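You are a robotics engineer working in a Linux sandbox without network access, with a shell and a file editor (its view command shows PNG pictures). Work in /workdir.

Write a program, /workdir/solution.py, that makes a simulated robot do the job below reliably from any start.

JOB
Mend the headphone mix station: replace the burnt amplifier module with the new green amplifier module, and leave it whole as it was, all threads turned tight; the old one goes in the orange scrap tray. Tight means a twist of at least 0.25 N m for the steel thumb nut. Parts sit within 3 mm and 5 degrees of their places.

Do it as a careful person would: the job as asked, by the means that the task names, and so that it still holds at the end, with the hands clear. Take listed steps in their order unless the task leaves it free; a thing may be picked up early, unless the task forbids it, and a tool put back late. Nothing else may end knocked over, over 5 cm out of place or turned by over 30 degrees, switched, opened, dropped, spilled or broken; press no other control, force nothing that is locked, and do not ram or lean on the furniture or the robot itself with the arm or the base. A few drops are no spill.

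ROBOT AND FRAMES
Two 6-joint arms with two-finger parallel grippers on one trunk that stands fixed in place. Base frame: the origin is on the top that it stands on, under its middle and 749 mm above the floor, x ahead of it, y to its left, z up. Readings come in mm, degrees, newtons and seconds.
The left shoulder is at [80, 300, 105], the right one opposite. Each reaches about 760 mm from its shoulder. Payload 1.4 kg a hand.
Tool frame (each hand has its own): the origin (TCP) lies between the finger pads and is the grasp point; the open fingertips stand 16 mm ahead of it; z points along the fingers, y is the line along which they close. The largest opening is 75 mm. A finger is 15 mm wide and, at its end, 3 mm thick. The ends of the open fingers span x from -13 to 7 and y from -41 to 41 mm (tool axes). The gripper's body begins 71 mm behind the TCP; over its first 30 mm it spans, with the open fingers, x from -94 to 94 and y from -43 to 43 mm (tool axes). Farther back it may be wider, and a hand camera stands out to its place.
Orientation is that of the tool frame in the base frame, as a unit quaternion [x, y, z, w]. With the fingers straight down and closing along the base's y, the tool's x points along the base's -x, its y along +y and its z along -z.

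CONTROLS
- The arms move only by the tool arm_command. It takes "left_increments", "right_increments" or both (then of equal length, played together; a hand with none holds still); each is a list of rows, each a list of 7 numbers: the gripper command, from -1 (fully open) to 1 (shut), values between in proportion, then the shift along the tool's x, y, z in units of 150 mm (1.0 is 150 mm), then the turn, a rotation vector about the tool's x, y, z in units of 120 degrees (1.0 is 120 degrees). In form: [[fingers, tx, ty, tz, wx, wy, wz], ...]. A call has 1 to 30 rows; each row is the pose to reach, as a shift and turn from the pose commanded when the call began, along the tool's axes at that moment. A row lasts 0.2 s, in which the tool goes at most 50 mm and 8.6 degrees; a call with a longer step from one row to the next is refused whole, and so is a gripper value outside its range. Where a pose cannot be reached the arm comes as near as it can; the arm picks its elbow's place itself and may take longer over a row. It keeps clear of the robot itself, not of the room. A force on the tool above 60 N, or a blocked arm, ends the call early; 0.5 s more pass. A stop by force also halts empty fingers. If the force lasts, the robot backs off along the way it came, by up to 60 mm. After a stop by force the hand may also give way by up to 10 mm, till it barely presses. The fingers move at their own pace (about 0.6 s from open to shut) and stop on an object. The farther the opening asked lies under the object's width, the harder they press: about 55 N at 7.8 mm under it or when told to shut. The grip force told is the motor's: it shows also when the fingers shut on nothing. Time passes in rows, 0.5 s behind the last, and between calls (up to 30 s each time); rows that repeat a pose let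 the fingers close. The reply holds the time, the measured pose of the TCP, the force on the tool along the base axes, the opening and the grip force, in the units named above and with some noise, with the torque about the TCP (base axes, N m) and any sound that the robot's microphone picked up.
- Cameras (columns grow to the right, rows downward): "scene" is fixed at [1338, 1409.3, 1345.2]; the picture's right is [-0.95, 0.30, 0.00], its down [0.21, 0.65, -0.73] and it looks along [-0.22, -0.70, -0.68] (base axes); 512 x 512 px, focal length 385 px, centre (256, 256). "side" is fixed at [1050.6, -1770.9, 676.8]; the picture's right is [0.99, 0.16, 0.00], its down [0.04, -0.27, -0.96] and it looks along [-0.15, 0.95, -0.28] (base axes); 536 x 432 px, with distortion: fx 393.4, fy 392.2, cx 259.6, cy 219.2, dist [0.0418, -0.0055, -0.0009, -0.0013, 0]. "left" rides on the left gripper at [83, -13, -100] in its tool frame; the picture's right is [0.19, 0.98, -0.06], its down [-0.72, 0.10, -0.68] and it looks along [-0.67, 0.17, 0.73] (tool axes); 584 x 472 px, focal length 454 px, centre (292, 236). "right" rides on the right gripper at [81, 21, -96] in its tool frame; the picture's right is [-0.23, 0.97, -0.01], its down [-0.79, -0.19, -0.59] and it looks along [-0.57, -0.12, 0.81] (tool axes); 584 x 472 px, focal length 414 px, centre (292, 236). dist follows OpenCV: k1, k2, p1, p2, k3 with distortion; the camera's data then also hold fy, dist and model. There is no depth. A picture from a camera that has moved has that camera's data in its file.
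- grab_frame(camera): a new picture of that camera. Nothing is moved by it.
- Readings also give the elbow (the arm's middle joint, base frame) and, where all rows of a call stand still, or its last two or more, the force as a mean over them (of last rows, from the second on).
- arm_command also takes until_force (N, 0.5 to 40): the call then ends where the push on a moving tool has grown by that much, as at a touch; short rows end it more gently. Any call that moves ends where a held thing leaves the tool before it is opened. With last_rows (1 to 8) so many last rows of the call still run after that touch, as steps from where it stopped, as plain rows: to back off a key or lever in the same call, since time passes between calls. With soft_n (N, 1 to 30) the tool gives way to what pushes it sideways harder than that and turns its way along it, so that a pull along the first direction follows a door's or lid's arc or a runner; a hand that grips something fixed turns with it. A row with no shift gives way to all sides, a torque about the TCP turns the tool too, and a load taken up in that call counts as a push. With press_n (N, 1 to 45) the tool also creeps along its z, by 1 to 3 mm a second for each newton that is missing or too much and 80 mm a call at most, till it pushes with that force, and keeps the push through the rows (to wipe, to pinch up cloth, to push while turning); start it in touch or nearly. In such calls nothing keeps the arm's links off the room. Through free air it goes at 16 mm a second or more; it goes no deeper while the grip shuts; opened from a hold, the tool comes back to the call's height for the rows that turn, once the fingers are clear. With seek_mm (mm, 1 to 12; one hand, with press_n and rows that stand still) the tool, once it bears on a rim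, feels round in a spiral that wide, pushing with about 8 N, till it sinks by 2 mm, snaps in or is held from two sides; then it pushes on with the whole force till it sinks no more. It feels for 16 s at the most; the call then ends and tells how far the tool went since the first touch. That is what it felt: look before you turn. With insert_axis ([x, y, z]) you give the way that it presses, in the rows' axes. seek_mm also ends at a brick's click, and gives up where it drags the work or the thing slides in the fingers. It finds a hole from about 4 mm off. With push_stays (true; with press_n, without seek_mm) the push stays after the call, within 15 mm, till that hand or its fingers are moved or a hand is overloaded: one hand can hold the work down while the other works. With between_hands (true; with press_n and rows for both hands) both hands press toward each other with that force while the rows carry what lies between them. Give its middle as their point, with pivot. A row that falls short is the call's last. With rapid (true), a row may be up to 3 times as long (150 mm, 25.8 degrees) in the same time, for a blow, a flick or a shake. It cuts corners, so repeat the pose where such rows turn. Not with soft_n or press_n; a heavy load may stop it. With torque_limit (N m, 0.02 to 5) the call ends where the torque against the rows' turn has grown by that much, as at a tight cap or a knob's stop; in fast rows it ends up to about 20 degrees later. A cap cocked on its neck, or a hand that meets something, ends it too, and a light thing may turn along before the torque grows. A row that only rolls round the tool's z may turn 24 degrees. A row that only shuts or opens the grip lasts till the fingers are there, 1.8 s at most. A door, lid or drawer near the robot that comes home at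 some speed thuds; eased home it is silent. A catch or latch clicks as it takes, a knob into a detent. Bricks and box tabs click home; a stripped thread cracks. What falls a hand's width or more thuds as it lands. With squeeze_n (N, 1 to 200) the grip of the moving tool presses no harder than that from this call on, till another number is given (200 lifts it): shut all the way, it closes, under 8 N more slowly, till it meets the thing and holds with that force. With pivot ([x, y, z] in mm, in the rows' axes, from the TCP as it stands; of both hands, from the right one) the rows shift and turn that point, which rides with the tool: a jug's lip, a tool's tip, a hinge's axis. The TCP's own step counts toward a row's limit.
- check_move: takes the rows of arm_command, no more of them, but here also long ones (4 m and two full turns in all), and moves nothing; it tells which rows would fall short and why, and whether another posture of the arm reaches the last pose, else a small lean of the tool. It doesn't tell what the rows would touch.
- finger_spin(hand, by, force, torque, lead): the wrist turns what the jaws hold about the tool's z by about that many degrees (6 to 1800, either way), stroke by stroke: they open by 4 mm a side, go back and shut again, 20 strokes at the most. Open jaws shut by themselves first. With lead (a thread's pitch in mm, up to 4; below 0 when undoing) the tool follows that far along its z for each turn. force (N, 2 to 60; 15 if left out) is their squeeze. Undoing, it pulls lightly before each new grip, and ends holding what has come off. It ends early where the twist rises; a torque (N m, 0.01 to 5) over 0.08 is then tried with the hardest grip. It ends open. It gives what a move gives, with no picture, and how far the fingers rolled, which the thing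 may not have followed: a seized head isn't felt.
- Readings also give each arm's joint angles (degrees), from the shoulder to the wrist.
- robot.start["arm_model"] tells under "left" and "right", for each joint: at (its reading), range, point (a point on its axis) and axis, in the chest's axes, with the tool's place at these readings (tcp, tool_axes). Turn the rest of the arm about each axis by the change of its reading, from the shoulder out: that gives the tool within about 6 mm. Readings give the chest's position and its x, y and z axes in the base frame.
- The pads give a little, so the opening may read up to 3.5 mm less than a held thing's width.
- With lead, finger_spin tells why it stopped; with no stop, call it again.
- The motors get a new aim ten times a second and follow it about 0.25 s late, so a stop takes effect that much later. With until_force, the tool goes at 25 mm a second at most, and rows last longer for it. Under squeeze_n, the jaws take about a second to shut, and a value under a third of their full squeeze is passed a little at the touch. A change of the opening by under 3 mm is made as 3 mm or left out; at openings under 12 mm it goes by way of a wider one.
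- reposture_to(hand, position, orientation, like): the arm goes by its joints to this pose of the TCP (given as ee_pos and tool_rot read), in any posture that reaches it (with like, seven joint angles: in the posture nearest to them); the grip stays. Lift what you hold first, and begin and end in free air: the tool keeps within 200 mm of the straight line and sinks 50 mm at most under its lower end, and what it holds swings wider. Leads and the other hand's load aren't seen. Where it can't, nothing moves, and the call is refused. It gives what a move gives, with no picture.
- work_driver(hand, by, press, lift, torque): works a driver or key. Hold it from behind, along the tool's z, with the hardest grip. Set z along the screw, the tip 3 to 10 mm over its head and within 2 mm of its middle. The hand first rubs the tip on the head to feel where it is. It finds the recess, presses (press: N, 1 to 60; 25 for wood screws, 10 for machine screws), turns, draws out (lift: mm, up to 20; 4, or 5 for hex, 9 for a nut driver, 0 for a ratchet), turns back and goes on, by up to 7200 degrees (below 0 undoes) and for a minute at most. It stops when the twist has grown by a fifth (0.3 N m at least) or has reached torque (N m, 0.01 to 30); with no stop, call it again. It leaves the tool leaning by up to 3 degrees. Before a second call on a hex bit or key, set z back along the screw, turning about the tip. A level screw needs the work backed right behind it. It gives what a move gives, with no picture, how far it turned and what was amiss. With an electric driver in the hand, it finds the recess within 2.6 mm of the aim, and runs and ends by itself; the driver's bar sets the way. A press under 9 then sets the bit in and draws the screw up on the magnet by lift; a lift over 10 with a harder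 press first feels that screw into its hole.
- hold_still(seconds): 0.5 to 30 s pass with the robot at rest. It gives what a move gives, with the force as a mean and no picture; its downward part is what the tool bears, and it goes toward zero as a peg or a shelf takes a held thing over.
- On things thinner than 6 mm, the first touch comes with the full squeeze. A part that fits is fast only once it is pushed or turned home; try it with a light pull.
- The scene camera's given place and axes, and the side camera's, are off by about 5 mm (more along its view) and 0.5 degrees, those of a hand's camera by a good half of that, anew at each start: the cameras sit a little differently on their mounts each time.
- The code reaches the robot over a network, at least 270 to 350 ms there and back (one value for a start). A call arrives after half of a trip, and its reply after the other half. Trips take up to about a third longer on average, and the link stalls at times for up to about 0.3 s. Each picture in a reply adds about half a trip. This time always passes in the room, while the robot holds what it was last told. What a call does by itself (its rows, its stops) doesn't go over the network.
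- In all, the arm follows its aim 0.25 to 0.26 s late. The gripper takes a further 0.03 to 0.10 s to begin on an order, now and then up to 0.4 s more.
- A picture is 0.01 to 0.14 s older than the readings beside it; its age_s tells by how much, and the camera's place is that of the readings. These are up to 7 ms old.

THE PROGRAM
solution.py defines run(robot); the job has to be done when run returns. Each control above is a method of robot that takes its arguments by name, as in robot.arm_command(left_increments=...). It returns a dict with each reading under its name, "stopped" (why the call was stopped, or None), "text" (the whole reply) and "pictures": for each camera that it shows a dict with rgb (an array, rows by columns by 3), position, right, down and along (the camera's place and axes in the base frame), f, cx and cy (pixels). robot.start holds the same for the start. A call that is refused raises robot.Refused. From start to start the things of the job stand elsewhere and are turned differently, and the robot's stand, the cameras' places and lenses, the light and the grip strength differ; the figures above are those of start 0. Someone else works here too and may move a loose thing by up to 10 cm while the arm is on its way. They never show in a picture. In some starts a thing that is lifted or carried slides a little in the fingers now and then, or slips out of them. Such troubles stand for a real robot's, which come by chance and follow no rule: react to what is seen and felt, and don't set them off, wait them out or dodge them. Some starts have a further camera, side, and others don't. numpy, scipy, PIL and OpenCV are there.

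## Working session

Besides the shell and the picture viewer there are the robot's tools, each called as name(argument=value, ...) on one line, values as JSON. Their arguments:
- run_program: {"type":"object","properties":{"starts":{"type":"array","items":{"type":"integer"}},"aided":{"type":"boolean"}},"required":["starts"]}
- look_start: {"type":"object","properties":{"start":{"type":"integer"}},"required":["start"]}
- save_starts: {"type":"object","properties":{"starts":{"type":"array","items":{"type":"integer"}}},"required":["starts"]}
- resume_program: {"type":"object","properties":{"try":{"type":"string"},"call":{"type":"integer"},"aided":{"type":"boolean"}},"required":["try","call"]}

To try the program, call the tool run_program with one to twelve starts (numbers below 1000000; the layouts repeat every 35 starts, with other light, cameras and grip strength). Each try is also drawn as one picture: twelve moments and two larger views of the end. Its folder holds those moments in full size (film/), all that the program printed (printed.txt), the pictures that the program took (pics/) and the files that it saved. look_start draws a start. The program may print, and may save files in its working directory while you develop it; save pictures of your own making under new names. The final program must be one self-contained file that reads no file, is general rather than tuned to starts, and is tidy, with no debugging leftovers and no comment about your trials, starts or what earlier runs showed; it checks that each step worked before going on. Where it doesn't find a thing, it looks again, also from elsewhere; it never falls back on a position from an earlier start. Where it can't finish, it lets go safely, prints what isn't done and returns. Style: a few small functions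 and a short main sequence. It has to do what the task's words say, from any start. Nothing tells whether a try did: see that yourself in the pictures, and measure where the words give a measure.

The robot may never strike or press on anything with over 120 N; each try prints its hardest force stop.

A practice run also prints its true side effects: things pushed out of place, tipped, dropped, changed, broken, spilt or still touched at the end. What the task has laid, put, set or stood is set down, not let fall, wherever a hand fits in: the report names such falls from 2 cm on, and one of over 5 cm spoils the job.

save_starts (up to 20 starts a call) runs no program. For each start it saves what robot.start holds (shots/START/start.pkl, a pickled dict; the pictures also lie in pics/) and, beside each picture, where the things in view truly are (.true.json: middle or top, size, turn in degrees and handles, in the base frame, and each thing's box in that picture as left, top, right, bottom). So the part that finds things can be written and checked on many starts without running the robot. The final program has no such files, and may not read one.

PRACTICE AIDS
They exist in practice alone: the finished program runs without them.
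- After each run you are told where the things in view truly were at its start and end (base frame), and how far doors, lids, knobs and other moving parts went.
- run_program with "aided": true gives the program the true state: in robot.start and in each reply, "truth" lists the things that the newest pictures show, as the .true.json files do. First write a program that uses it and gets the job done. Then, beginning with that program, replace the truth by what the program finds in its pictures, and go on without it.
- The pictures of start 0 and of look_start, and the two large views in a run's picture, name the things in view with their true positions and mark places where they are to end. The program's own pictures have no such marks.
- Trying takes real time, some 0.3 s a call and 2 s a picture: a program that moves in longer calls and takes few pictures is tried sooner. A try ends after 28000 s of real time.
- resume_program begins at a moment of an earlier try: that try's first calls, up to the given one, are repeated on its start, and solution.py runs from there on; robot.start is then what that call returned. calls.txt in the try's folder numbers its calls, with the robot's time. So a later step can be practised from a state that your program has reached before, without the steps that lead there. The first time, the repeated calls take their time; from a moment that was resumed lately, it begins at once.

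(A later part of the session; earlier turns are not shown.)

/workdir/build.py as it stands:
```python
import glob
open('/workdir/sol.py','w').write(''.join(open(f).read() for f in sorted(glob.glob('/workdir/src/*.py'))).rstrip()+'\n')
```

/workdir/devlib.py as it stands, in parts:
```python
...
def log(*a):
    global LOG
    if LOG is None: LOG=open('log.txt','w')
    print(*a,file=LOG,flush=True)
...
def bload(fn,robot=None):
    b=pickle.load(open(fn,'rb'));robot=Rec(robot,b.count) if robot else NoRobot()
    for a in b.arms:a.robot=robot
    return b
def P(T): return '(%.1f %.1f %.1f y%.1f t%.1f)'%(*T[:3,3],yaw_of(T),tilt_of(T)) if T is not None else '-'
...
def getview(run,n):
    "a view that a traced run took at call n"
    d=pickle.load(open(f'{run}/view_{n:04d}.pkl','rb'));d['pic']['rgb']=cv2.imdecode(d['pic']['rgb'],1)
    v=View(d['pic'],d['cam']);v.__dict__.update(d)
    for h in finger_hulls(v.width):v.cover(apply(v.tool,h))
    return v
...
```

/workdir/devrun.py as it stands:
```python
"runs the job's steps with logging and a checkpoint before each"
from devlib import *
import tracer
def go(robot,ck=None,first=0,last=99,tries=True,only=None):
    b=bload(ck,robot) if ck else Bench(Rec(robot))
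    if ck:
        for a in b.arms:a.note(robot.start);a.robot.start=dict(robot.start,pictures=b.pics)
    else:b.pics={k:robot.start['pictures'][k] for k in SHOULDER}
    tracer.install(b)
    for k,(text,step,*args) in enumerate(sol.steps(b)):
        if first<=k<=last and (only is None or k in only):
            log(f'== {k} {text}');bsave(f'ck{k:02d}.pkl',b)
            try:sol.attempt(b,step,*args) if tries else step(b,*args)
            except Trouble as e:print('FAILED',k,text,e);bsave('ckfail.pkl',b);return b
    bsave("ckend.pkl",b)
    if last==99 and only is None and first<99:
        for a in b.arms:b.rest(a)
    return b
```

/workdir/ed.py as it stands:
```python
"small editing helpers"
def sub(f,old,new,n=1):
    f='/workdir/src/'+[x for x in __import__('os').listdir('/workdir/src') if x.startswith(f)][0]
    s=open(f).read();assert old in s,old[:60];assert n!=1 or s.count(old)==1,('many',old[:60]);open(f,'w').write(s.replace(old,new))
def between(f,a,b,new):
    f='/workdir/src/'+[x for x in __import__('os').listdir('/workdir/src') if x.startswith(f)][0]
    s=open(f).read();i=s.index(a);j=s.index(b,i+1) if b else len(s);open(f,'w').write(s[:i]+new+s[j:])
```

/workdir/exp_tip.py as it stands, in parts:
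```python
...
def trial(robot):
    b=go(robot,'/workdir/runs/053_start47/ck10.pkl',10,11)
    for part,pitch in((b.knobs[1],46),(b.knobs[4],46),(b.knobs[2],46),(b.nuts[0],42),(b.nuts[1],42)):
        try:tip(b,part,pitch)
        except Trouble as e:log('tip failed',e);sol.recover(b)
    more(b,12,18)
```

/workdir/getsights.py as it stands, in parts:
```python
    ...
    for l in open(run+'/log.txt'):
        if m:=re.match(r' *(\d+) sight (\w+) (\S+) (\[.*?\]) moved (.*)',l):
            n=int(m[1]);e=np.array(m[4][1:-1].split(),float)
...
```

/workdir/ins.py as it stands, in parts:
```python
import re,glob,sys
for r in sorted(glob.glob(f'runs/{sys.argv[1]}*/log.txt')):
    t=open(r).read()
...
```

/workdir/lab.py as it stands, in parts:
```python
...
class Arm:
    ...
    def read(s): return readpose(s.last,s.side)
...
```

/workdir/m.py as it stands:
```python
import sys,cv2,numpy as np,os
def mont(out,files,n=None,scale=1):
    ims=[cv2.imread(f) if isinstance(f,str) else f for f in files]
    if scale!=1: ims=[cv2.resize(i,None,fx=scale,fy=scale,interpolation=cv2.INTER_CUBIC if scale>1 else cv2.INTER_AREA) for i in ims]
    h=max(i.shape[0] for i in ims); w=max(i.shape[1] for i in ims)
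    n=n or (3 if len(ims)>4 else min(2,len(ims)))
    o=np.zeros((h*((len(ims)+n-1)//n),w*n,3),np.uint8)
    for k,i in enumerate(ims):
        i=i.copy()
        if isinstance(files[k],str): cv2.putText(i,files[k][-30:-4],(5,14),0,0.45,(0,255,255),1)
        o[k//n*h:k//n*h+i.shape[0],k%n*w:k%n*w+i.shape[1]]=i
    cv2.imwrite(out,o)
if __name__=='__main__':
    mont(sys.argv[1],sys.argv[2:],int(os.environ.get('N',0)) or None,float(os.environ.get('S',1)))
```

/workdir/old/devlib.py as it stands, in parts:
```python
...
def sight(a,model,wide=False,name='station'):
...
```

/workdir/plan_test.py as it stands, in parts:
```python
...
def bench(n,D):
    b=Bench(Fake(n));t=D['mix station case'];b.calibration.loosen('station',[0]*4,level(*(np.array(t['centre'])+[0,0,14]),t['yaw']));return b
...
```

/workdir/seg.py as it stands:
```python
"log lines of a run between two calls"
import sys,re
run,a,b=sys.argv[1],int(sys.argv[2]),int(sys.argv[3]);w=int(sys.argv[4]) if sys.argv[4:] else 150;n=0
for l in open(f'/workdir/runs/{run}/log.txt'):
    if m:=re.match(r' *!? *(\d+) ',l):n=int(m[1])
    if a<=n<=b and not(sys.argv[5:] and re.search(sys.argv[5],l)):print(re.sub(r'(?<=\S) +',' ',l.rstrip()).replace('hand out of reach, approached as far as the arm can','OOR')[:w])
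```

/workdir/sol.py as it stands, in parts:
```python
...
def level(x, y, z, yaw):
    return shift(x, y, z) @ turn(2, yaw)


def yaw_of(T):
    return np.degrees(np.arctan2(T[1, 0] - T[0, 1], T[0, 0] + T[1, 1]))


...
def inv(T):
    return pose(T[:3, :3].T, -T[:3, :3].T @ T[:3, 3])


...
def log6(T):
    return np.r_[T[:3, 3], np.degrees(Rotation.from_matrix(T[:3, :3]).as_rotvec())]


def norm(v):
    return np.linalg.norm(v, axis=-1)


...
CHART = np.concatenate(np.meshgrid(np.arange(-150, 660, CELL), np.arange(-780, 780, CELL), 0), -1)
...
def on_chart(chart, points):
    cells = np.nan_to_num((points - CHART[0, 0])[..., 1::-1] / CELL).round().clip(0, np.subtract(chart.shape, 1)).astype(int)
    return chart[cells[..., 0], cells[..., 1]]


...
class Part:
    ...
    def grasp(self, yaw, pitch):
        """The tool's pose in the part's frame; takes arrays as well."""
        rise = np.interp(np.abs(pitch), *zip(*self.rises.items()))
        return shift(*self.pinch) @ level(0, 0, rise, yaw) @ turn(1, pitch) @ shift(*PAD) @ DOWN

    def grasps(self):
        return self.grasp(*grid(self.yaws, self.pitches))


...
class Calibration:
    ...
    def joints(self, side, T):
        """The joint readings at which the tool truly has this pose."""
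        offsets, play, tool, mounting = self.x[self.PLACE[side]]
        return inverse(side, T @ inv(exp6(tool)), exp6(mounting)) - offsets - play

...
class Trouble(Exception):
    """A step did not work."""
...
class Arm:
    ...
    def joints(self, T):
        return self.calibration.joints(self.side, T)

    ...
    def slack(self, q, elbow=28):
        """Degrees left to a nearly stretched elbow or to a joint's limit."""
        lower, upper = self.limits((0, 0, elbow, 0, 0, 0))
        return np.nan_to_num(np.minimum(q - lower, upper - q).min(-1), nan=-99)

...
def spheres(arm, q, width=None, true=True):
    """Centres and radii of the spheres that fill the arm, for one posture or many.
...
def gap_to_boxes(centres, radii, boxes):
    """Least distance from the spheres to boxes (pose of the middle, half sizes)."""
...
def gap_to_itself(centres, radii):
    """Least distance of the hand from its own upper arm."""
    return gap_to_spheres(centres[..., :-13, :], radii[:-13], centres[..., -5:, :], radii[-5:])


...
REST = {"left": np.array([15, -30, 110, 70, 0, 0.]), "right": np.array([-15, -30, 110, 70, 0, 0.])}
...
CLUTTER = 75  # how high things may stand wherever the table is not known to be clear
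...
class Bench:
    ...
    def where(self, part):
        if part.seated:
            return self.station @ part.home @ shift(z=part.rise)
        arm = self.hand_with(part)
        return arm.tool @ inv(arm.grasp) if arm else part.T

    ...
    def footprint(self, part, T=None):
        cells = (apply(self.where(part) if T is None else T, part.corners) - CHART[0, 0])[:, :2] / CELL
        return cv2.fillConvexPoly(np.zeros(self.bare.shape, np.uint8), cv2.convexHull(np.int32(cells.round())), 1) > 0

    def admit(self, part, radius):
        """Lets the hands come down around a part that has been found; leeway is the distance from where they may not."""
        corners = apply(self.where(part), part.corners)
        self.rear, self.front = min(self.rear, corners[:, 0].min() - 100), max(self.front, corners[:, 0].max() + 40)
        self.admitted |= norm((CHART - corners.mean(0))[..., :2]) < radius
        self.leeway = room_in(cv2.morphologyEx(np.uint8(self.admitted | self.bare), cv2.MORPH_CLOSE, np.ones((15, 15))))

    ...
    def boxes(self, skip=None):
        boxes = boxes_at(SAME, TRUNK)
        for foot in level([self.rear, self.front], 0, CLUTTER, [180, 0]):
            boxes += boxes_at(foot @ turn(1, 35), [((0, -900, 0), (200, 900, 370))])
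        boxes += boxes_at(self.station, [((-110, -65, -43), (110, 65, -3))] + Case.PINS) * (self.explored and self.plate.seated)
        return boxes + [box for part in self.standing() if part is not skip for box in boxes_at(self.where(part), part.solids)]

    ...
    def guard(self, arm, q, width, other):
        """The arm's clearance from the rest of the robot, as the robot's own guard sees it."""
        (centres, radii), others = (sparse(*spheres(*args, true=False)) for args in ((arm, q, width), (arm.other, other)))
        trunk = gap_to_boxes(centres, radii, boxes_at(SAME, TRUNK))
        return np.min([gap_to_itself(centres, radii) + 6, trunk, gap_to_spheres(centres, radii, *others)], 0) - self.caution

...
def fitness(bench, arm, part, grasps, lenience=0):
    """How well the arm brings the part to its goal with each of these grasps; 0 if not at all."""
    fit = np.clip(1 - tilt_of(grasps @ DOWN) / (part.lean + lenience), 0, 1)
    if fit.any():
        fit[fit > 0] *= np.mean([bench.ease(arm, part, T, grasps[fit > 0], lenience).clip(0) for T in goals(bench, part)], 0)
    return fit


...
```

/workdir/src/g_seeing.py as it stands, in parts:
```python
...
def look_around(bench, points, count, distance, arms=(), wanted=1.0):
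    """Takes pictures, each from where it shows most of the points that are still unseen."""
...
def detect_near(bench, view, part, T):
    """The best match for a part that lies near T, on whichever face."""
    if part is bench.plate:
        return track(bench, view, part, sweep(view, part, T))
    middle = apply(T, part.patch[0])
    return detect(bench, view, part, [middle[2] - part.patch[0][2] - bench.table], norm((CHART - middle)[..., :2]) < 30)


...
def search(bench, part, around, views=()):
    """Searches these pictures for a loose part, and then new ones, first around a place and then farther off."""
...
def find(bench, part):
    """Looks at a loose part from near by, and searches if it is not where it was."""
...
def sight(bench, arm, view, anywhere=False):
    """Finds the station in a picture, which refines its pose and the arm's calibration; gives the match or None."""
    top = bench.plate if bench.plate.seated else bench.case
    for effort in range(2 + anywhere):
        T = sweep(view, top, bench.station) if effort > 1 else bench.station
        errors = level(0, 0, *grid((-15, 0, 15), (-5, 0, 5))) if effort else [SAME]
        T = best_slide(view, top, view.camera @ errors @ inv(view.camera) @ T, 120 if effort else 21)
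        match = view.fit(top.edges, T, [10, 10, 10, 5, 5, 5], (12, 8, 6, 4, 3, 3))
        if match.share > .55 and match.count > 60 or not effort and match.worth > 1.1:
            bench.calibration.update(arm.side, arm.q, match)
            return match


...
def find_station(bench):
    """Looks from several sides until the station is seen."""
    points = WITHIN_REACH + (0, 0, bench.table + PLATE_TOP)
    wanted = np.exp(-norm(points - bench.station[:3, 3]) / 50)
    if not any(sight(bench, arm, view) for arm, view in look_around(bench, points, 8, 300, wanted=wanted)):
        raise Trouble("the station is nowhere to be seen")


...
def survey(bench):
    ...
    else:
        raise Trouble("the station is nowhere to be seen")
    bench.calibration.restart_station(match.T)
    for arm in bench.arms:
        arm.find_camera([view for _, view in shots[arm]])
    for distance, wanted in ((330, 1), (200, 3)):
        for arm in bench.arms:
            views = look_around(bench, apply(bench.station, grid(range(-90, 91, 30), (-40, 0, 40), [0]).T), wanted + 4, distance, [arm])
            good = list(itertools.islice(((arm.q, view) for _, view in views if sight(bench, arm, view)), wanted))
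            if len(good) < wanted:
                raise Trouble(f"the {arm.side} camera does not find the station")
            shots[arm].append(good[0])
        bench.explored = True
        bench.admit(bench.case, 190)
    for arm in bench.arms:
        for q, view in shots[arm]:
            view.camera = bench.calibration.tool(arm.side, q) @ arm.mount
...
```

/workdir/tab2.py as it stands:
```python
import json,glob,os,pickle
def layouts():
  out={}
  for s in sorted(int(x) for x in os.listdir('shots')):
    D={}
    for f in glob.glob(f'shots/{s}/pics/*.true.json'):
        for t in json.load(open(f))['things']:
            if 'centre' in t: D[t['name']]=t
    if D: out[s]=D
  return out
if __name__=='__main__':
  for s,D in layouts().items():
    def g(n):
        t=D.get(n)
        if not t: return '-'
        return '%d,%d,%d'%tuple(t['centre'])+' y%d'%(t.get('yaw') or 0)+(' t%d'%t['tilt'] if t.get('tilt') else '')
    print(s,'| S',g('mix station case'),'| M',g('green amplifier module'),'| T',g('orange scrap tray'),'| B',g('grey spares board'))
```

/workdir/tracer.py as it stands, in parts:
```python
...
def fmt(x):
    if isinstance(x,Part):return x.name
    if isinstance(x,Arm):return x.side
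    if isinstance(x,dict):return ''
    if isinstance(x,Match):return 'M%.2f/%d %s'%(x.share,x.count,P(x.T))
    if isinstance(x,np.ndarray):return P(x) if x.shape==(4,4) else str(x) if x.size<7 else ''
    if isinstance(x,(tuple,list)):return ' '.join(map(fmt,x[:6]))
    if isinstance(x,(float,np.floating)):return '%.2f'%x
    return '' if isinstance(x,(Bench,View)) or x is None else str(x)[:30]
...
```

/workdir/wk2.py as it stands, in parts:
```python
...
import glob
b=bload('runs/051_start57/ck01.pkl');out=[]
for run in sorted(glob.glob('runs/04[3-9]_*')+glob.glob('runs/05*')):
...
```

```bash
cd /workdir && python - <<'E'
from ed import *
sub('g','''        if match.share > .55 and match.count > 60 or not effort and match.worth > 1.1:
''','''        if match.share > .4 + .15 * effort and match.count > 60 * effort if effort else match.worth > 1.1:
''')
sub('g','''    if not any(sight(bench, arm, view) for arm, view in look_around(bench, points, 8, 300, wanted=wanted)):
        raise Trouble("the station is nowhere to be seen")
''','''    if not any(sight(bench, arm, view, anywhere=True) for arm, view in look_around(bench, points, 8, 300, wanted=wanted)):
        raise Trouble("the station is nowhere to be seen")
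    bench.admit(bench.case, 190)
''')
sub('g','''for _, view in views if sight(bench, arm, view)), wanted))''','''for _, view in views if sight(bench, arm, view, anywhere=True)), wanted))''')
E
python build.py; cat > x.py <<'E'
from devlib import *
import glob,re
rng=np.random.default_rng(0)
def test(run,n,true=None):
    v=getview(run,n);b=bload(run+'/ck01.pkl');arm=next(a for a in b.arms if a.side==v.side)
    for p in b.parts:p.seated=v.parts[p.name][0]
    b.calibration.update=lambda *a:0
    S=v.S if true is None else true
    a=rng.uniform(0,6.28);T=v.S@level(95*np.cos(a),95*np.sin(a),0,rng.uniform(-60,60)) if true is None else v.S
    b.calibration.x[-4:]=*T[:3,3],yaw_of(T);t=time.time();m=sight(b,arm,v,True)
    print(run[5:],n,'plate' if b.plate.seated else 'case',m and '%.2f/%d %s'%(m.share,m.count,log6(inv(S)@m.T)),'%.0fs'%(time.time()-t),flush=True)
if sys.argv[1]=='0':
    for n in (437,446,449,452,458,461):test('runs/056_start54',n,level(144,-104,42,131))
    for run in sorted(glob.glob('runs/05[36]*'))[:9]:
        t=open(run+'/log.txt').read()
        if not(m:=re.search(r'(\d+) locate faceplate',t[t.find('== 11'):])):continue
        v=getview(run,int(m[1]));b=bload(run+'/ck11.pkl');a=rng.uniform(0,6.28);S=b.plate.T;t0=time.time()
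        m=detect_near(b,v,b.plate,S@level(95*np.cos(a),95*np.sin(a),0,rng.uniform(-60,60)));print(run,'loose %.2f/%d'%(m.share,m.count),log6(inv(S)@m.T),'%.0fs'%(time.time()-t0),flush=True)
else:
    for run,n in(('053_start47',626),('053_start47',643),('053_start47',655),('053_start47',667),('053_start45',589)):test('runs/'+run,n)
    for run in sorted(glob.glob('runs/05[36]*')):
        t=open(run+'/log.txt').read()
        if '== 9' in t:test(run,int(re.search(r'(\d+) sight',t[t.find('== 9'):])[1]))
E
export OMP_NUM_THREADS=1; (timeout 570 python x.py 0 > /tmp/a1.txt 2>&1 &) ; timeout 570 python x.py 1 > /tmp/a2.txt 2>&1; sleep 5; cat /tmp/a1.txt; echo; cat /tmp/a2.txt
```

```text
056_start54 437 plate 0.93/224 [ 0.19  0.65  0.67  0.    0.05 -0.25] 4s
056_start54 446 plate 0.84/263 [ 1.08 -0.17  1.   -0.08 -0.07  0.16] 5s
056_start54 449 plate 1.00/397 [-1.23 -1.03 -0.35 -0.4   0.6  -0.14] 5s
056_start54 452 plate 1.00/197 [-2.26  0.47 -1.25  0.92  0.84 -0.07] 4s
056_start54 458 plate None 3s
056_start54 461 plate None 2s

053_start47 626 case 0.93/444 [-0.31  0.31  0.54  0.03  0.06  0.06] 10s
053_start47 643 case 0.92/384 [ 0.47 -1.11  0.29 -0.41  0.06 -0.11] 10s
053_start47 655 case 0.87/356 [ 0.33  0.33 -0.32  0.37 -0.23  0.23] 10s
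053_start47 667 case 0.90/342 [ 0.36  0.2  -0.55  0.    0.27 -0.05] 8s
053_start45 589 case 0.92/363 [-0.94  0.84 -0.19  0.04 -0.08 -0.1 ] 8s
053_start45 535 case 0.98/259 [-0.35 -0.41 -0.5  -0.13  0.19  0.03] 8s
053_start46 554 case None 7s
053_start47 577 case None 8s
053_start50 595 case 0.94/297 [ 1.35  1.26 -1.09  0.23 -0.48  0.31] 8s
053_start51 540 case None 9s
053_start78 546 case 0.87/350 [-0.55  1.35  0.01 -0.18  0.25 -0.06] 9s
056_start52 563 case 0.84/264 [-2.76  0.23 -0.75 -0.05  0.12  0.45] 9s
056_start53 537 case None 9s
056_start55 565 case None 8s
056_start56 545 case 0.96/278 [-0.48  0.25 -0.31 -0.15  0.27  0.12] 7s
056_start58 549 case 0.88/336 [ 1.6  -0.99  0.05 -0.16 -0.3  -0.12] 8s
056_start59 532 case None 9s
```

```bash
cd /workdir && tail -n +7 /tmp/a1.txt; pgrep -fa x.py; cat t8.py | head -30
```

```text
from fake import *
from tab2 import layouts
import resource
def make(st,D):
    b=Bench(Rec(Fake(st)));S=D['mix station case'];b.calibration.restart_station(level(*S['centre'][:2],S['centre'][2]+14,S['yaw']));b.explored=True
    t=D['orange scrap tray'];b.tray.T=level(*t['centre'][:2],t['centre'][2]-11,t['yaw'])
    m=D.get('green amplifier module',dict(centre=[332,313,14],yaw=40));b.new.T=level(*m['centre'],m['yaw'])@turn(0,m.get('tilt') or 0)@shift(z=-12)
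    return b
if __name__=='__main__':
  L=layouts()
  for st in map(int,sys.argv[1:]):
    b=make(st,L[st]);out=[];t=time.time()
    for p in b.knobs+[b.old]:
        if p is b.old:
            for n in b.nuts:
                try:a,y0,y1=plan_turning(b,n,b.arms);out.append(f'N{a.side[0]}{y1-y0}')
                except Trouble:out.append('Nfail')
                n.seated=False
            b.plate.seated=False
        try:a,g,h=plan_pull(b,p);out.append('%s%.0f'%(a.side[0],b.why[0])+(' p%.0f g%.0f b%.0f c%.0f bend%.0f (%.0f,%.0f) l%.0f'%(tilt_of(g@DOWN),*b.why[1:]) if p is b.old else ''))
        except Trouble:out.append('FAIL|')
        p.seated=False
    print(st,*out,'cpu%.0f'%(time.time()-t),flush=True)
  print(resource.getrusage(0).ru_maxrss/1e3)
```

```bash
cd /workdir && sed -i 's/locate faceplate/locate +faceplate/; s/for n in (437,446,449,452,458,461)/for n in ()/' x.py && cat > mv.py <<'E'
"can the job still be planned when the station has been shoved"
from devlib import *
import glob
K=int(sys.argv[1]);rng=np.random.default_rng(K)
def plans(b):
    bad=[]
    def t(name,f,*a):
        try:return f(b,*a)
        except Trouble as e:bad.append(name)
    for p in b.knobs+b.nuts:
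        t('hold '+p.name,plan_hold,p)
        if not any(fitness(b,a,p,p.grasps()).any() for a in b.arms):bad.append('fit '+p.name)
        if p in b.nuts:t('turn '+p.name,plan_turning,p,b.arms,p.pitches[:3])
        p.seated=False
    t('lift',plan_lift);b.plate.seated=False;t('hold old',plan_hold,b.old);b.old.seated=False
    if not any(fitness(b,a,b.new,b.new.grasps()).any() for a in b.arms):bad.append('fit new')
    return bad
if K==0:
    b=bload('runs/056_start54/ck01.pkl');b.calibration.x[[-4,-3,-1]]=144,-104,131;b.admit(b.case,190);print('54 real',plans(b),flush=True)
for f in sorted(glob.glob('runs/05[1236]*/ck01.pkl'))[K%2::2]:
    b=bload(f);x0=b.calibration.x.copy();S0=b.station
    while True:
        a=rng.uniform(0,6.28);b.calibration.x=x0.copy();b.calibration.x[[-4,-3,-1]]+=*rng.uniform(40,100)*np.array([np.cos(a),np.sin(a)]),rng.uniform(-45,45)
        F=b.footprint(b.case);c=CHART[F]
        if c[:,0].max()<CHART[b.bare][:,0].max() and not((c[:,0]<50)&(abs(c[:,1])<50)).any() and not((c[:,0]<130)&(abs(abs(c[:,1])-300)<70)).any() and norm((c-b.tray.T[:3,3])[:,:2]).min()>75:break
    b.admit(b.case,190);t=time.time();print(f.split('/')[1],P(S0),P(b.station),plans(b),'%.0f'%(time.time()-t),flush=True)
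E
export OMP_NUM_THREADS=1; timeout 200 python x.py 0; (timeout 1500 python mv.py 0 > /tmp/a1.txt 2>&1 &) ; (timeout 1500 python mv.py 1 > /tmp/a2.txt 2>&1 &); sleep 420; cat /tmp/a1.txt /tmp/a2.txt
```

```text
runs/053_start45 loose 0.97/273 [ 1.53 -0.73 -0.   -0.02 -0.2   0.09] 2s
runs/053_start46 loose 0.94/268 [-0.1  -1.36 -0.84 -0.02  0.17 -0.04] 2s
runs/053_start50 loose 0.96/274 [ 0.47  1.23 -0.42 -0.07  0.08  0.27] 4s
runs/053_start51 loose 0.98/246 [-1.17 -0.32 -0.95 -0.08  0.37  0.09] 4s
runs/053_start78 loose 0.97/256 [ 1.71  0.93  0.68 -0.06 -0.43  0.18] 2s
runs/056_start52 loose 0.98/232 [ 0.39  1.65  0.28  0.16 -0.21 -0.32] 3s
runs/056_start53 loose 0.97/268 [ 1.1  -0.45 -0.18 -0.07 -0.16 -0.15] 4s
54 real ['fit right thumb nut', 'turn right thumb nut']
051_start106 (301.8 -199.1 39.4 y-94.2 t0.0) (265.1 -241.6 39.4 y-135.5 t0.0) [] 42
051_start64 (220.4 -86.1 47.3 y-177.5 t0.0) (308.7 -76.9 47.3 y-140.3 t0.0) [] 40
051_start70 (233.6 -217.8 37.1 y84.1 t0.0) (315.1 -253.4 37.1 y39.4 t0.0) [] 51
052_start38 (299.6 -146.7 39.1 y119.3 t0.0) (325.8 -179.5 39.1 y139.9 t0.0) [] 37
052_start40 (340.7 -194.9 40.9 y58.7 t0.0) (320.7 -132.6 40.9 y16.2 t0.0) [] 39
052_start42 (223.8 -204.9 44.5 y-99.3 t0.0) (280.9 -148.5 44.5 y-86.1 t0.0) [] 49
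053_start46 (296.3 -163.4 42.3 y-136.4 t0.0) (249.1 -205.1 42.3 y-91.6 t0.0) [] 44
053_start50 (204.9 -107.7 44.3 y52.3 t0.0) (285.4 -117.7 44.3 y65.8 t0.0) [] 38
051_start57 (338.9 -165.3 36.9 y47.9 t0.0) (242.1 -172.3 36.9 y15.9 t0.0) [] 36
051_start68 (207.4 -29.1 48.1 y-145.4 t0.0) (263.0 -47.9 48.1 y-152.3 t0.0) [] 35
052_start37 (269.3 -31.9 44.1 y88.1 t0.0) (299.4 -89.0 44.1 y92.6 t0.0) [] 45
052_start39 (330.3 -48.4 41.8 y87.9 t0.0) (284.3 -34.5 41.8 y79.2 t0.0) [] 35
052_start41 (232.8 -81.9 39.3 y125.3 t0.0) (248.9 -28.5 39.3 y147.8 t0.0) [] 41
053_start45 (208.6 -126.8 42.9 y-61.3 t0.0) (195.5 -58.9 42.9 y-18.0 t0.0) [] 47
053_start47 (357.9 12.2 41.1 y73.1 t0.0) (311.1 7.5 41.1 y84.2 t0.0) [] 37
053_start51 (359.3 102.2 42.4 y98.0 t0.0) (312.9 71.7 42.4 y128.5 t0.0) [] 40
056_start52 (352.5 30.9 36.2 y43.3 t0.0) (282.0 26.8 36.2 y66.1 t0.0) [] 36
056_start54 (201.2 -106.2 45.3 y92.5 t0.0) (254.6 -34.8 45.3 y109.0 t0.0) [] 38
```

```bash
cd /workdir && cat > x.py <<'E'
from devlib import *
b=bload('runs/056_start54/ck07.pkl');b.calibration.x[[-4,-3,-1]]=144,-104,131;b.admit(b.case,190);p=b.nuts[1];print(P(b.where(p)),b.rear)
for arm in b.arms:
  for pi in (0,-12,12):
    o=[]
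    for y in range(0,360,15):
        q=arm.joints(b.where(p)@p.grasp(y,pi))
        if not arm.slack(q)>0:continue
        c,r=spheres(arm,q,p.opening);s=gap_to_itself(c,r);c,r=c[:-3],r[:-3]
        un=np.hypot(on_chart(b.leeway,c),np.maximum(c[:,2]-CLUTTER,0))-r
        bx=[float(gap_to_boxes(c,r,[x])) for x in b.boxes(p)]
        o.append('%d: s%.0f self%.0f b%.0f#%d g%.0f'%(y,arm.slack(q),s,min(bx),np.argmin(bx),b.guard(arm,q,p.opening,REST[arm.other.side])))
    print(arm.side,pi,' | '.join(o))
E
OMP_NUM_THREADS=1 python x.py; tail -n 4 /tmp/a1.txt /tmp/a2.txt
```

```text
(61.9 -61.4 42.7 y131.0 t0.0) -77.22261590343597
left 0 30: s13 self197 b-24#1 g-21 | 45: s23 self200 b-24#1 g-23 | 60: s22 self202 b-24#1 g-23 | 75: s21 self178 b-21#1 g-20 | 90: s20 self154 b-14#1 g-13 | 105: s19 self134 b-13#0 g-7 | 120: s19 self122 b-7#0 g-0 | 135: s19 self119 b1#0 g8 | 150: s19 self127 b-8#1 g-5 | 165: s19 self143 b-27#1 g-24 | 180: s19 self165 b-32#1 g-32 | 195: s20 self190 b-13#1 g-14 | 210: s21 self203 b4#12 g7 | 225: s22 self201 b4#12 g9 | 240: s23 self199 b-2#0 g3 | 255: s8 self197 b-10#0 g-3
left -12 30: s7 self195 b-10#1 g-10 | 45: s20 self198 b-15#0 g-4 | 60: s24 self202 b-19#0 g-11 | 75: s27 self193 b-14#0 g-13 | 90: s30 self171 b-13#0 g-8 | 105: s32 self153 b-13#0 g-2 | 120: s34 self141 b-14#0 g5 | 135: s35 self139 b-11#0 g8 | 150: s34 self147 b-3#0 g0 | 165: s33 self163 b-16#1 g-17 | 180: s31 self184 b-35#1 g-35 | 195: s29 self207 b-26#1 g-26 | 210: s26 self204 b1#1 g-0 | 225: s22 self201 b-6#0 g7 | 240: s17 self197 b-12#0 g1 | 255: s2 self191 b-16#0 g-5
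left 12 15: s3 self197 b-58#1 g-59 | 30: s19 self199 b-36#1 g-37 | 45: s23 self200 b-53#1 g-52 | 60: s18 self184 b-32#1 g-34 | 75: s13 self154 b-44#1 g-42 | 90: s9 self127 b-36#1 g-35 | 105: s5 self104 b-27#1 g-24 | 120: s2 self90 b-23#1 g-21 | 135: s1 self86 b-12#1 g-11 | 150: s1 self95 b-3#1 g0 | 165: s3 self113 b-15#1 g-12 | 180: s6 self137 b-12#1 g-12 | 195: s10 self166 b2#1 g1 | 210: s15 self195 b5#12 g15 | 225: s20 self200 b5#12 g10 | 240: s25 self199 b0#0 g4 | 255: s14 self198 b-4#0 g-1
right 0 0: s27 self80 b-22#1 g-21 | 15: s27 self100 b-21#1 g-20 | 30: s26 self122 b-33#1 g-32 | 45: s24 self119 b-38#1 g-38 | 60: s22 self113 b-38#1 g-38 | 75: s10 self95 b-34#1 g-33 | 195: s3 self87 b-37#1 g-33 | 210: s18 self105 b-24#1 g-28 | 225: s23 self118 b-3#1 g-7 | 240: s25 self121 b-2#0 g9 | 255: s27 self126 b-10#0 g3 | 270: s27 self119 b-15#0 g-2 | 285: s27 self95 b-13#0 g-8 | 300: s27 self75 b-17#0 g-15 | 315: s27 self62 b-21#0 g-17 | 330: s27 self58 b-21#0 g-9 | 345: s27 self64 b-26#1 g-24
right -12 0: s22 self71 b-3#1 g-1 | 15: s23 self95 b-3#0 g-3 | 30: s23 self116 b-10#1 g-8 | 45: s24 self117 b-15#0 g-6 | 60: s16 self116 b-19#0 g-5 | 75: s1 self104 b-13#0 g-11 | 210: s9 self111 b-31#1 g-36 | 225: s24 self119 b-6#0 g-9 | 240: s23 self117 b-12#0 g7 | 255: s23 self117 b-16#0 g0 | 270: s22 self112 b-12#0 g-7 | 285: s22 self86 b-15#0 g-13 | 300: s22 self63 b-15#0 g-15 | 315: s21 self47 b-19#0 g-8 | 330: s21 self42 b-12#0 g-3 | 345: s22 self52 b-9#1 g-11
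right 12 0: s18 self79 b-54#1 g-53 | 15: s20 self96 b-55#1 g-55 | 30: s23 self116 b-34#1 g-34 | 45: s25 self122 b-44#1 g-43 | 60: s21 self112 b-38#1 g-39 | 75: s16 self90 b-19#1 g-20 | 90: s3 self68 b-14#0 g-8 | 195: s11 self79 b-15#1 g-11 | 210: s18 self103 b-15#1 g-18 | 225: s23 self119 b-1#1 g-5 | 240: s24 self127 b-0#0 g10 | 255: s21 self135 b-5#0 g4 | 270: s19 self115 b-9#0 g-1 | 285: s17 self95 b-15#0 g-6 | 300: s16 self79 b-17#0 g-15 | 315: s16 self67 b-23#0 g-20 | 330: s16 self63 b-28#0 g-17 | 345: s17 self67 b-36#1 g-35
==> /tmp/a1.txt <==
052_start42 (223.8 -204.9 44.5 y-99.3 t0.0) (280.9 -148.5 44.5 y-86.1 t0.0) [] 49
053_start46 (296.3 -163.4 42.3 y-136.4 t0.0) (249.1 -205.1 42.3 y-91.6 t0.0) [] 44
053_start50 (204.9 -107.7 44.3 y52.3 t0.0) (285.4 -117.7 44.3 y65.8 t0.0) [] 38
053_start78 (286.3 -11.0 41.3 y111.6 t0.0) (262.3 -69.6 41.3 y78.7 t0.0) [] 33

==> /tmp/a2.txt <==
053_start47 (357.9 12.2 41.1 y73.1 t0.0) (311.1 7.5 41.1 y84.2 t0.0) [] 37
053_start51 (359.3 102.2 42.4 y98.0 t0.0) (312.9 71.7 42.4 y128.5 t0.0) [] 40
056_start52 (352.5 30.9 36.2 y43.3 t0.0) (282.0 26.8 36.2 y66.1 t0.0) [] 36
056_start54 (201.2 -106.2 45.3 y92.5 t0.0) (254.6 -34.8 45.3 y109.0 t0.0) [] 38
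```

View /workdir/runs/056_start54/film.png

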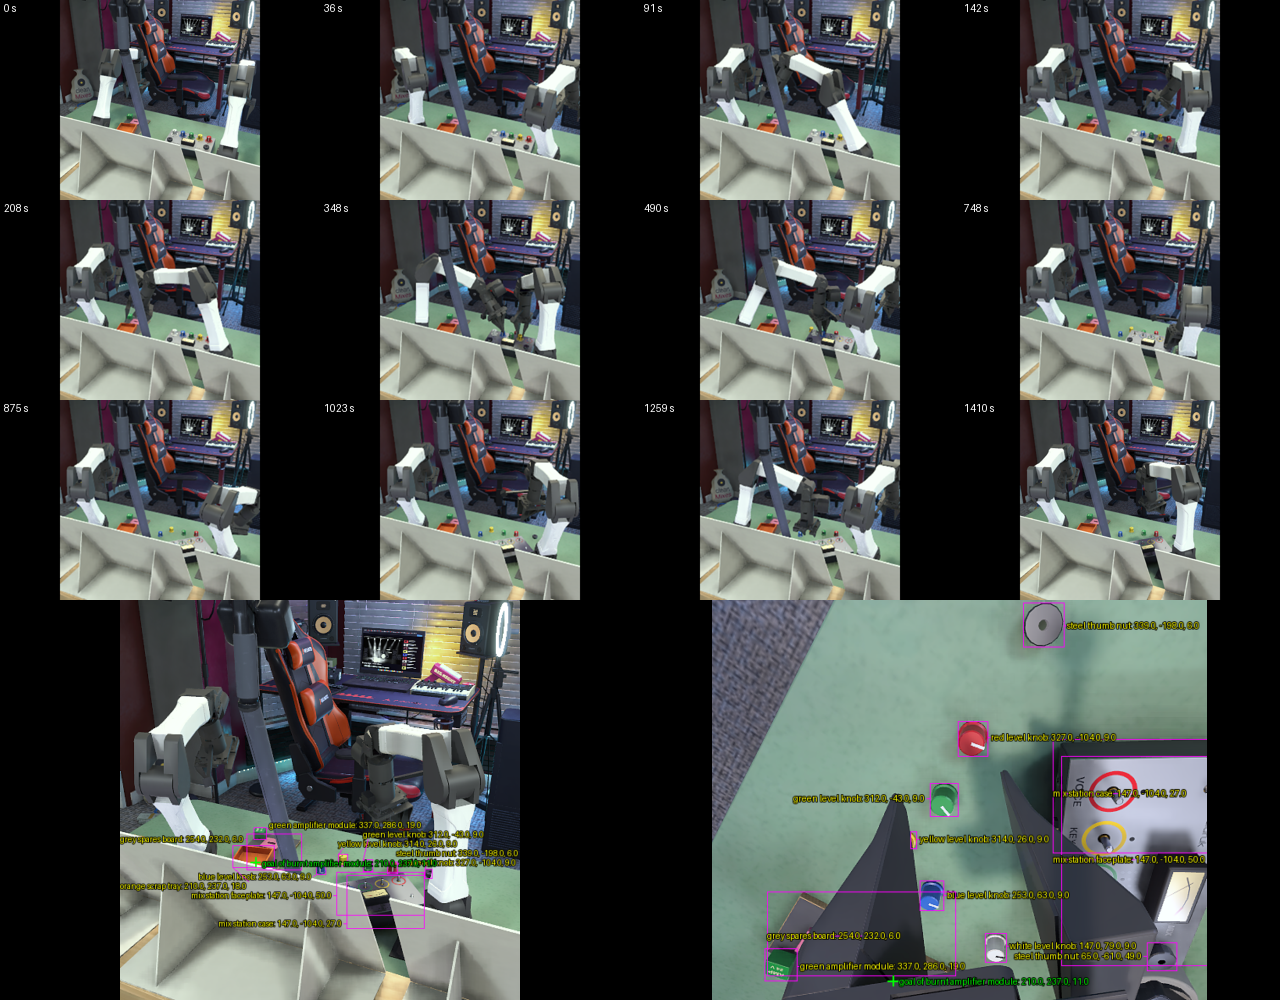

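```bash
cd /workdir && python seg.py 056_start56 1033 1216 190 "track|detect|trim|learn" | grep -E "touch_down|push \w+ 0|seat_error|!|plan_pick|locate" | cut -c1-170 | sed 's/<function seat_in_view at 0x7f//; s/\[[-0-9. ]*\] = F/F/'; python seg.py 056_start56 1033 1216 190 | grep check_hand | awk 'NR<5||NR%7==0'; cat zoom.py | head -12
```

```text
  1033 seat_error green knob (258.2 10.5 40.9 y71.2 t0.1) = -0.37 0.66 3.70 0.36
   1033 plan_pick blue knob = left (0.0 0.0 21.5 y0.0 t180.0)
    1037 locate blue knob = True (316.2 171.2 -3.0 y95.4 t0.3)
    1041 locate blue knob = True (315.8 170.2 -4.0 y96.3 t0.2)
  1058 touch_down left 0  = (270.9 48.4 40.6 y70.9 t0.0) F[-0.7 -0.4 0.5] w19.7 seat[ 1.6 0.47 10.55 0.56 -0.44 0.1 ]
  1060 push left 0 F[-0.5 -2.7 5.2] w19.7 seat[ 1.61 0.11 10.3 -0.1 -0.02 0.06]
  1082 touch_down left 1  = (271.0 48.3 40.5 y70.9 t0.0) F[-0.1 0.2 0.5] w19.7 seat[ 0.77 0.23 11.95 0.43 -0.05 0.06]
  1084 push left 0 F[-1. -4.8 6.8] w19.7 seat[ 0.3 -0.83 9.9 -0.14 0.07 -0.1 ]
  1094 touch_down left 2  = (272.0 48.2 40.4 y70.9 t0.0) F[-0.9 0.9 1.3] w19.7 seat[-0.08 -0.06 11.26 0.6 -0.49 -0.18]
  1096 push left 0 F[-0.3 0.4 6.5] w19.7 seat[-1.02 0.14 9.69 -0.13 0.15 -0.34]
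  1104 touch_down left 3  = (270.5 49.4 40.4 y70.9 t0.0) F[-1.7 -0.3 2.4] w19.7 seat[ 1.33 0.79 10.52 0.55 -0.39 0.2 ]
  1106 push left 0 F[-0.6 1.4 5. ] w19.7 seat[ 1.18 0.21 9.82 -0.16 0.06 0.13]
  1114 touch_down left 4  = (270.8 47.0 40.3 y70.9 t0.0) F[-1.2 2.4 -0.1] w19.7 seat[-0.25 -0.09 11.22 0.5 -0.19 0.16]
  1116 push left 0 F[ 0.6 -1.5 5.8] w19.7 seat[-0.62 -0.5 9.61 -0.26 0.41 -0. ]
  1126 touch_down left 5  = (272.5 49.6 40.3 y71.0 t0.0) F[ 0. -0.1 1.5] w19.7 seat[ 0.89 -0.56 10.98 0.17 -0.09 -0.11]
  1128 push left 0 F[ 0.3 -6.1 6.9] w19.7 seat[ 0.57 -1.4 9.81 -0.53 0.23 -0.33]
  1143 touch_down left 6  = (269.2 48.5 40.3 y71.0 t0.0) F[-1. 0.5 0. ] w19.7 seat[ 0.6 2.14 10.68 0.53 -0.34 -0.1 ]
  1145 push left 0 F[-0.9 -0.2 4.9] w19.7 seat[ 0.54 1.43 9.54 0.04 -0.09 -0.14]
  1157 touch_down left 7  = (272.6 47.0 40.2 y71.0 t0.0) F[-0.3 0.1 1.1] w19.7 seat[ 0.07 -1.46 10.43 0.41 -0.65 0.03]
  1159 push left 0 F[-2.6 0.2 3. ] w19.7 seat[-0.97 -1.35 9.82 -0. -0.34 -0.05]
   1176 locate blue knob = True (313.4 162.9 -2.5 y82.1 t0.4)
   1181 plan_pick blue knob = left (0.0 0.0 21.5 y0.0 t180.0)
    1187 locate blue knob = True (313.3 161.2 -4.6 y82.2 t0.4)
    1191 locate blue knob = True (313.1 161.6 -4.7 y83.0 t0.8)
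  1209 touch_down left 0  = (270.3 49.0 40.2 y71.1 t0.0) F[-1.4 0.7 1.3] w19.7 seat[ 0.37 1.3 11.96 1.27 -0.1 0.09]
   ! 1210 ['heard: snap']
  1211 push left 0 F[ 2.2 -0.8 1.7] w19.7 seat[ 0.62 0.03 0.64 1.24 -0.35 -0.05]
  1216 seat_error blue knob (270.5 49.2 40.7 y71.3 t0.1) = 0.80 -1.80 3.60 0.33
   1216 plan_pick white knob = left (0.0 0.0 21.5 y0.0 t180.0)
    1044 check_hand left = M1.00/28 (315.3 171.5 -4.2 y95.9 t0.5) [ -0.09 0.01 21.68 0.9 -0.02 165.43] w19.7
   1047 check_hand left = M0.96/27 (316.0 172.2 32.7 y96.0 t0.5) [ -0.09 0.01 21.68 0.9 -0.02 165.43] w19.7
   1050 check_hand left = M0.88/22 (268.3 40.5 76.4 y66.9 t12.0) [ 2.69 0.28 25.66 -16.32 -1.66 169.28] w19.7
   1053 check_hand left = M0.75/18 (270.2 46.5 61.0 y70.9 t1.7) [ 2.62 0.26 25.8 -16.75 -1.91 169.01] w19.7
   1063 check_hand left = M0.75/18 (269.7 48.9 66.9 y71.1 t0.2) [ 2.58 0.23 25.94 -17.11 -2.01 168.61] w19.7
   1077 check_hand left = M0.79/19 (272.0 47.4 58.9 y71.7 t1.3) [ 2.63 0.19 26.15 -17.18 -1.99 167.97] w19.7
   1093 check_hand left = M0.75/18 (271.9 48.4 60.2 y70.8 t0.6) [ 2.63 0.19 26.15 -17.18 -1.99 167.97] w19.7
   1111 check_hand left = M0.71/17 (271.0 45.4 60.9 y70.9 t1.3) [ 2.63 0.19 26.15 -17.18 -1.99 167.97] w19.7
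   1129 check_hand left = M0.67/16 (272.8 48.7 50.1 y70.6 t0.6) [ 2.63 0.19 26.15 -17.18 -1.99 167.97] w19.7
   1150 check_hand left = M0.71/17 (272.4 45.4 61.2 y71.0 t1.3) [ 2.63 0.19 26.15 -17.18 -1.99 167.97] w19.7
   1197 check_hand left = M1.00/27 (313.6 164.8 32.4 y83.9 t0.3) [ -0.77 0.72 21.67 -0.17 0.63 -31.09] w19.7
"zoom.py run:call/part ...: enlarged crops around a part"
from devlib import *
from m import mont
ims=[];b=bload('runs/050_start43/ck01.pkl')
for a in sys.argv[1:]:
    if ':' in a:run,a=a.split(':')
    if '/' in a:a,name=a.split('/')
    v=getview('runs/'+run,int(a));p=next(p for p in b.parts if name in p.name);T=v.parts[p.name][1]
    u=v.project(apply(T,p.patch[0]));im=draw(v,p.edges,T,3);im=cv2.getRectSubPix(im,(390,390),tuple(map(float,3*u)))
    cv2.putText(im,f'{run[9:]}:{a}',(5,22),0,.7,(0,255,255),2);ims.append(im)
mont('v/m1.png',ims,min(4,len(ims)) if len(ims)!=6 else 3,1)
```

```bash
cd /workdir && ls && wc -l src/*.py sol.py solution.py && cat solution.py && cat build.py
```

```text
__pycache__
build.py
cal.py
cal2.py
cal3.py
desync.py
dev.py
dev_solution.py
devlib.py
devrun.py
ed.py
err.py
exp_nut.py
exp_on.py
exp_tip.py
fake.py
far.py
fing.py
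fitcase.py
fitmod.py
fitsmall.py
fp.py
gd.py
geo.py
getsights.py
gp.pkl
gp2.py
gp3.py
gpcal.py
guard.py
guardfit.py
ins.py
jl.py
kf.py
lab.py
lag.py
lm.py
lv.py
m.py
mc.py
mont.py
ms.py
mv.py
old
own.py
pics
pl.py
plan_test.py
prep.pkl
rt.py
runs
seg.py
shots
sights.pkl
sm.py
sol.py
solution.py
src
stairs.pkl
start0
stiff.py
t1.py
t10.py
t2.py
t3.py
t4.py
t5.py
t6.py
t7.py
t8.py
t9.py
tab.py
tab2.py
td.py
tracer.py
v
vis.py
wk.pkl
wk.py
wk2.pkl
wk2.py
x.py
x2.py
zoom.py
   135 src/a_geometry.py
   264 src/b_vision.py
   216 src/c_parts.py
    70 src/d_calibration.py
   317 src/e_arm.py
   177 src/f_bench.py
   276 src/g_seeing.py
   151 src/h_planning.py
   412 src/i_handling.py
    74 src/j_job.py
  2092 sol.py
     3 solution.py
  4187 total
import sys;sys.path.insert(0,'/workdir')
from devrun import *
def run(robot):go(robot)
import glob
open('/workdir/sol.py','w').write(''.join(open(f).read() for f in sorted(glob.glob('/workdir/src/*.py'))).rstrip()+'\n')
```

```bash
cd /workdir && cat src/j_job.py
```

```text
# ------------------------------------------------------------------ the job


def recover(bench):
    """Takes all force out of the arms, gets the hands clear and empty, and sees where the station stands."""
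    for arm in sorted(bench.arms, key=lambda arm: arm.part is None):
        with contextlib.suppress(Trouble):
            arm.relax()
            if arm.part and arm.part.seated:
                let_go(bench, arm)
            elif arm.part and not arm.holds:
                bench.lose(arm.part)
            if not arm.part and arm.width > 3:
                arm.grip(max(arm.opening, 45))
            if bench.gap(arm, arm.q) < 12:
                arm.rise(25)
    for arm in bench.arms:
        with contextlib.suppress(Trouble):
            if arm.part:
                park(bench, arm)
        if arm.part and not arm.holds:
            bench.lose(arm.part)
    with contextlib.suppress(Trouble):
        if bench.explored:
            find_station(bench)


def attempt(bench, step, *arguments):
    """Does a step, and again from where things stand if it fails."""
    bench.caution = 0
    for tries_left in range(6, -1, -1):
        try:
            return step(bench, *arguments)
        except Trouble as trouble:
            recover(bench)
            bench.caution += 4 if isinstance(trouble, OutOfReach) else 1
            if not tries_left:
                raise


def prepare(bench):
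    survey(bench)
    bench.reserved = room_in(~bench.footprint(bench.plate, plan_lift(bench)[2])) < 20


def steps(bench):
    yield "find the station, the tray and the new module", prepare
    for knob in bench.knobs:
        yield f"take off the {knob.name}", take_off, knob, pull_off
    for nut in bench.nuts:
        yield f"take off the {nut.name}", take_off, nut, unscrew
    yield "take off the faceplate", take_off, bench.plate, lift_plate
    yield "put the burnt module in the scrap tray", scrap, bench.old
    yield "plug in the new module", push_home, bench.new
    yield "put the faceplate back", lay_plate, bench.plate
    for nut in bench.nuts:
        yield f"screw the {nut.name} tight", screw_on, nut
    for knob in bench.knobs:
        yield f"put the {knob.name} back", push_home, knob


def run(robot):
    bench = Bench(robot)
    to_do = list(steps(bench))
    try:
        while to_do:
            attempt(bench, *to_do[0][1:])
            to_do.pop(0)
        print("The station is mended.")
    except Trouble as trouble:
        print(f"Stopped: {trouble}. Not done: {'; '.join(step[0] for step in to_do)}.")
    for arm in bench.arms * 2:
        with contextlib.suppress(Trouble):
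            bench.rest(arm)
```

```bash
cd /workdir && python build.py && cp solution.py dev_solution.py && cp sol.py solution.py && python -c "
import ast,sys
src=open('solution.py').read()
ast.parse(src)
import solution
print('ok', len(src))
" && grep -n "open(\|print(\|pickle\|sys\." solution.py; python -m pyflakes solution.py 2>&1 | head
```

```text
ok 105925
1060:    def footprint(self, part, T=None):
1329:    levels = [(4, room_in(~bench.top) < 80), (PLATE_TOP + BOARD * (not bench.plate.seated), bench.footprint(bench.case))]
1489:    taken = np.any([bench.footprint(other) for other in bench.standing() + [bench.case] if other is not part], 0)
1689:        taken = seen & bench.footprint(part, T) & (norm((colours[..., 1:] - arm.table_hue) * (1, .6)) > .2)
2061:    bench.reserved = room_in(~bench.footprint(bench.plate, plan_lift(bench)[2])) < 20
2087:        print("The station is mended.")
2089:        print(f"Stopped: {trouble}. Not done: {'; '.join(step[0] for step in to_do)}.")
python3.13: No module named pyflakes
```

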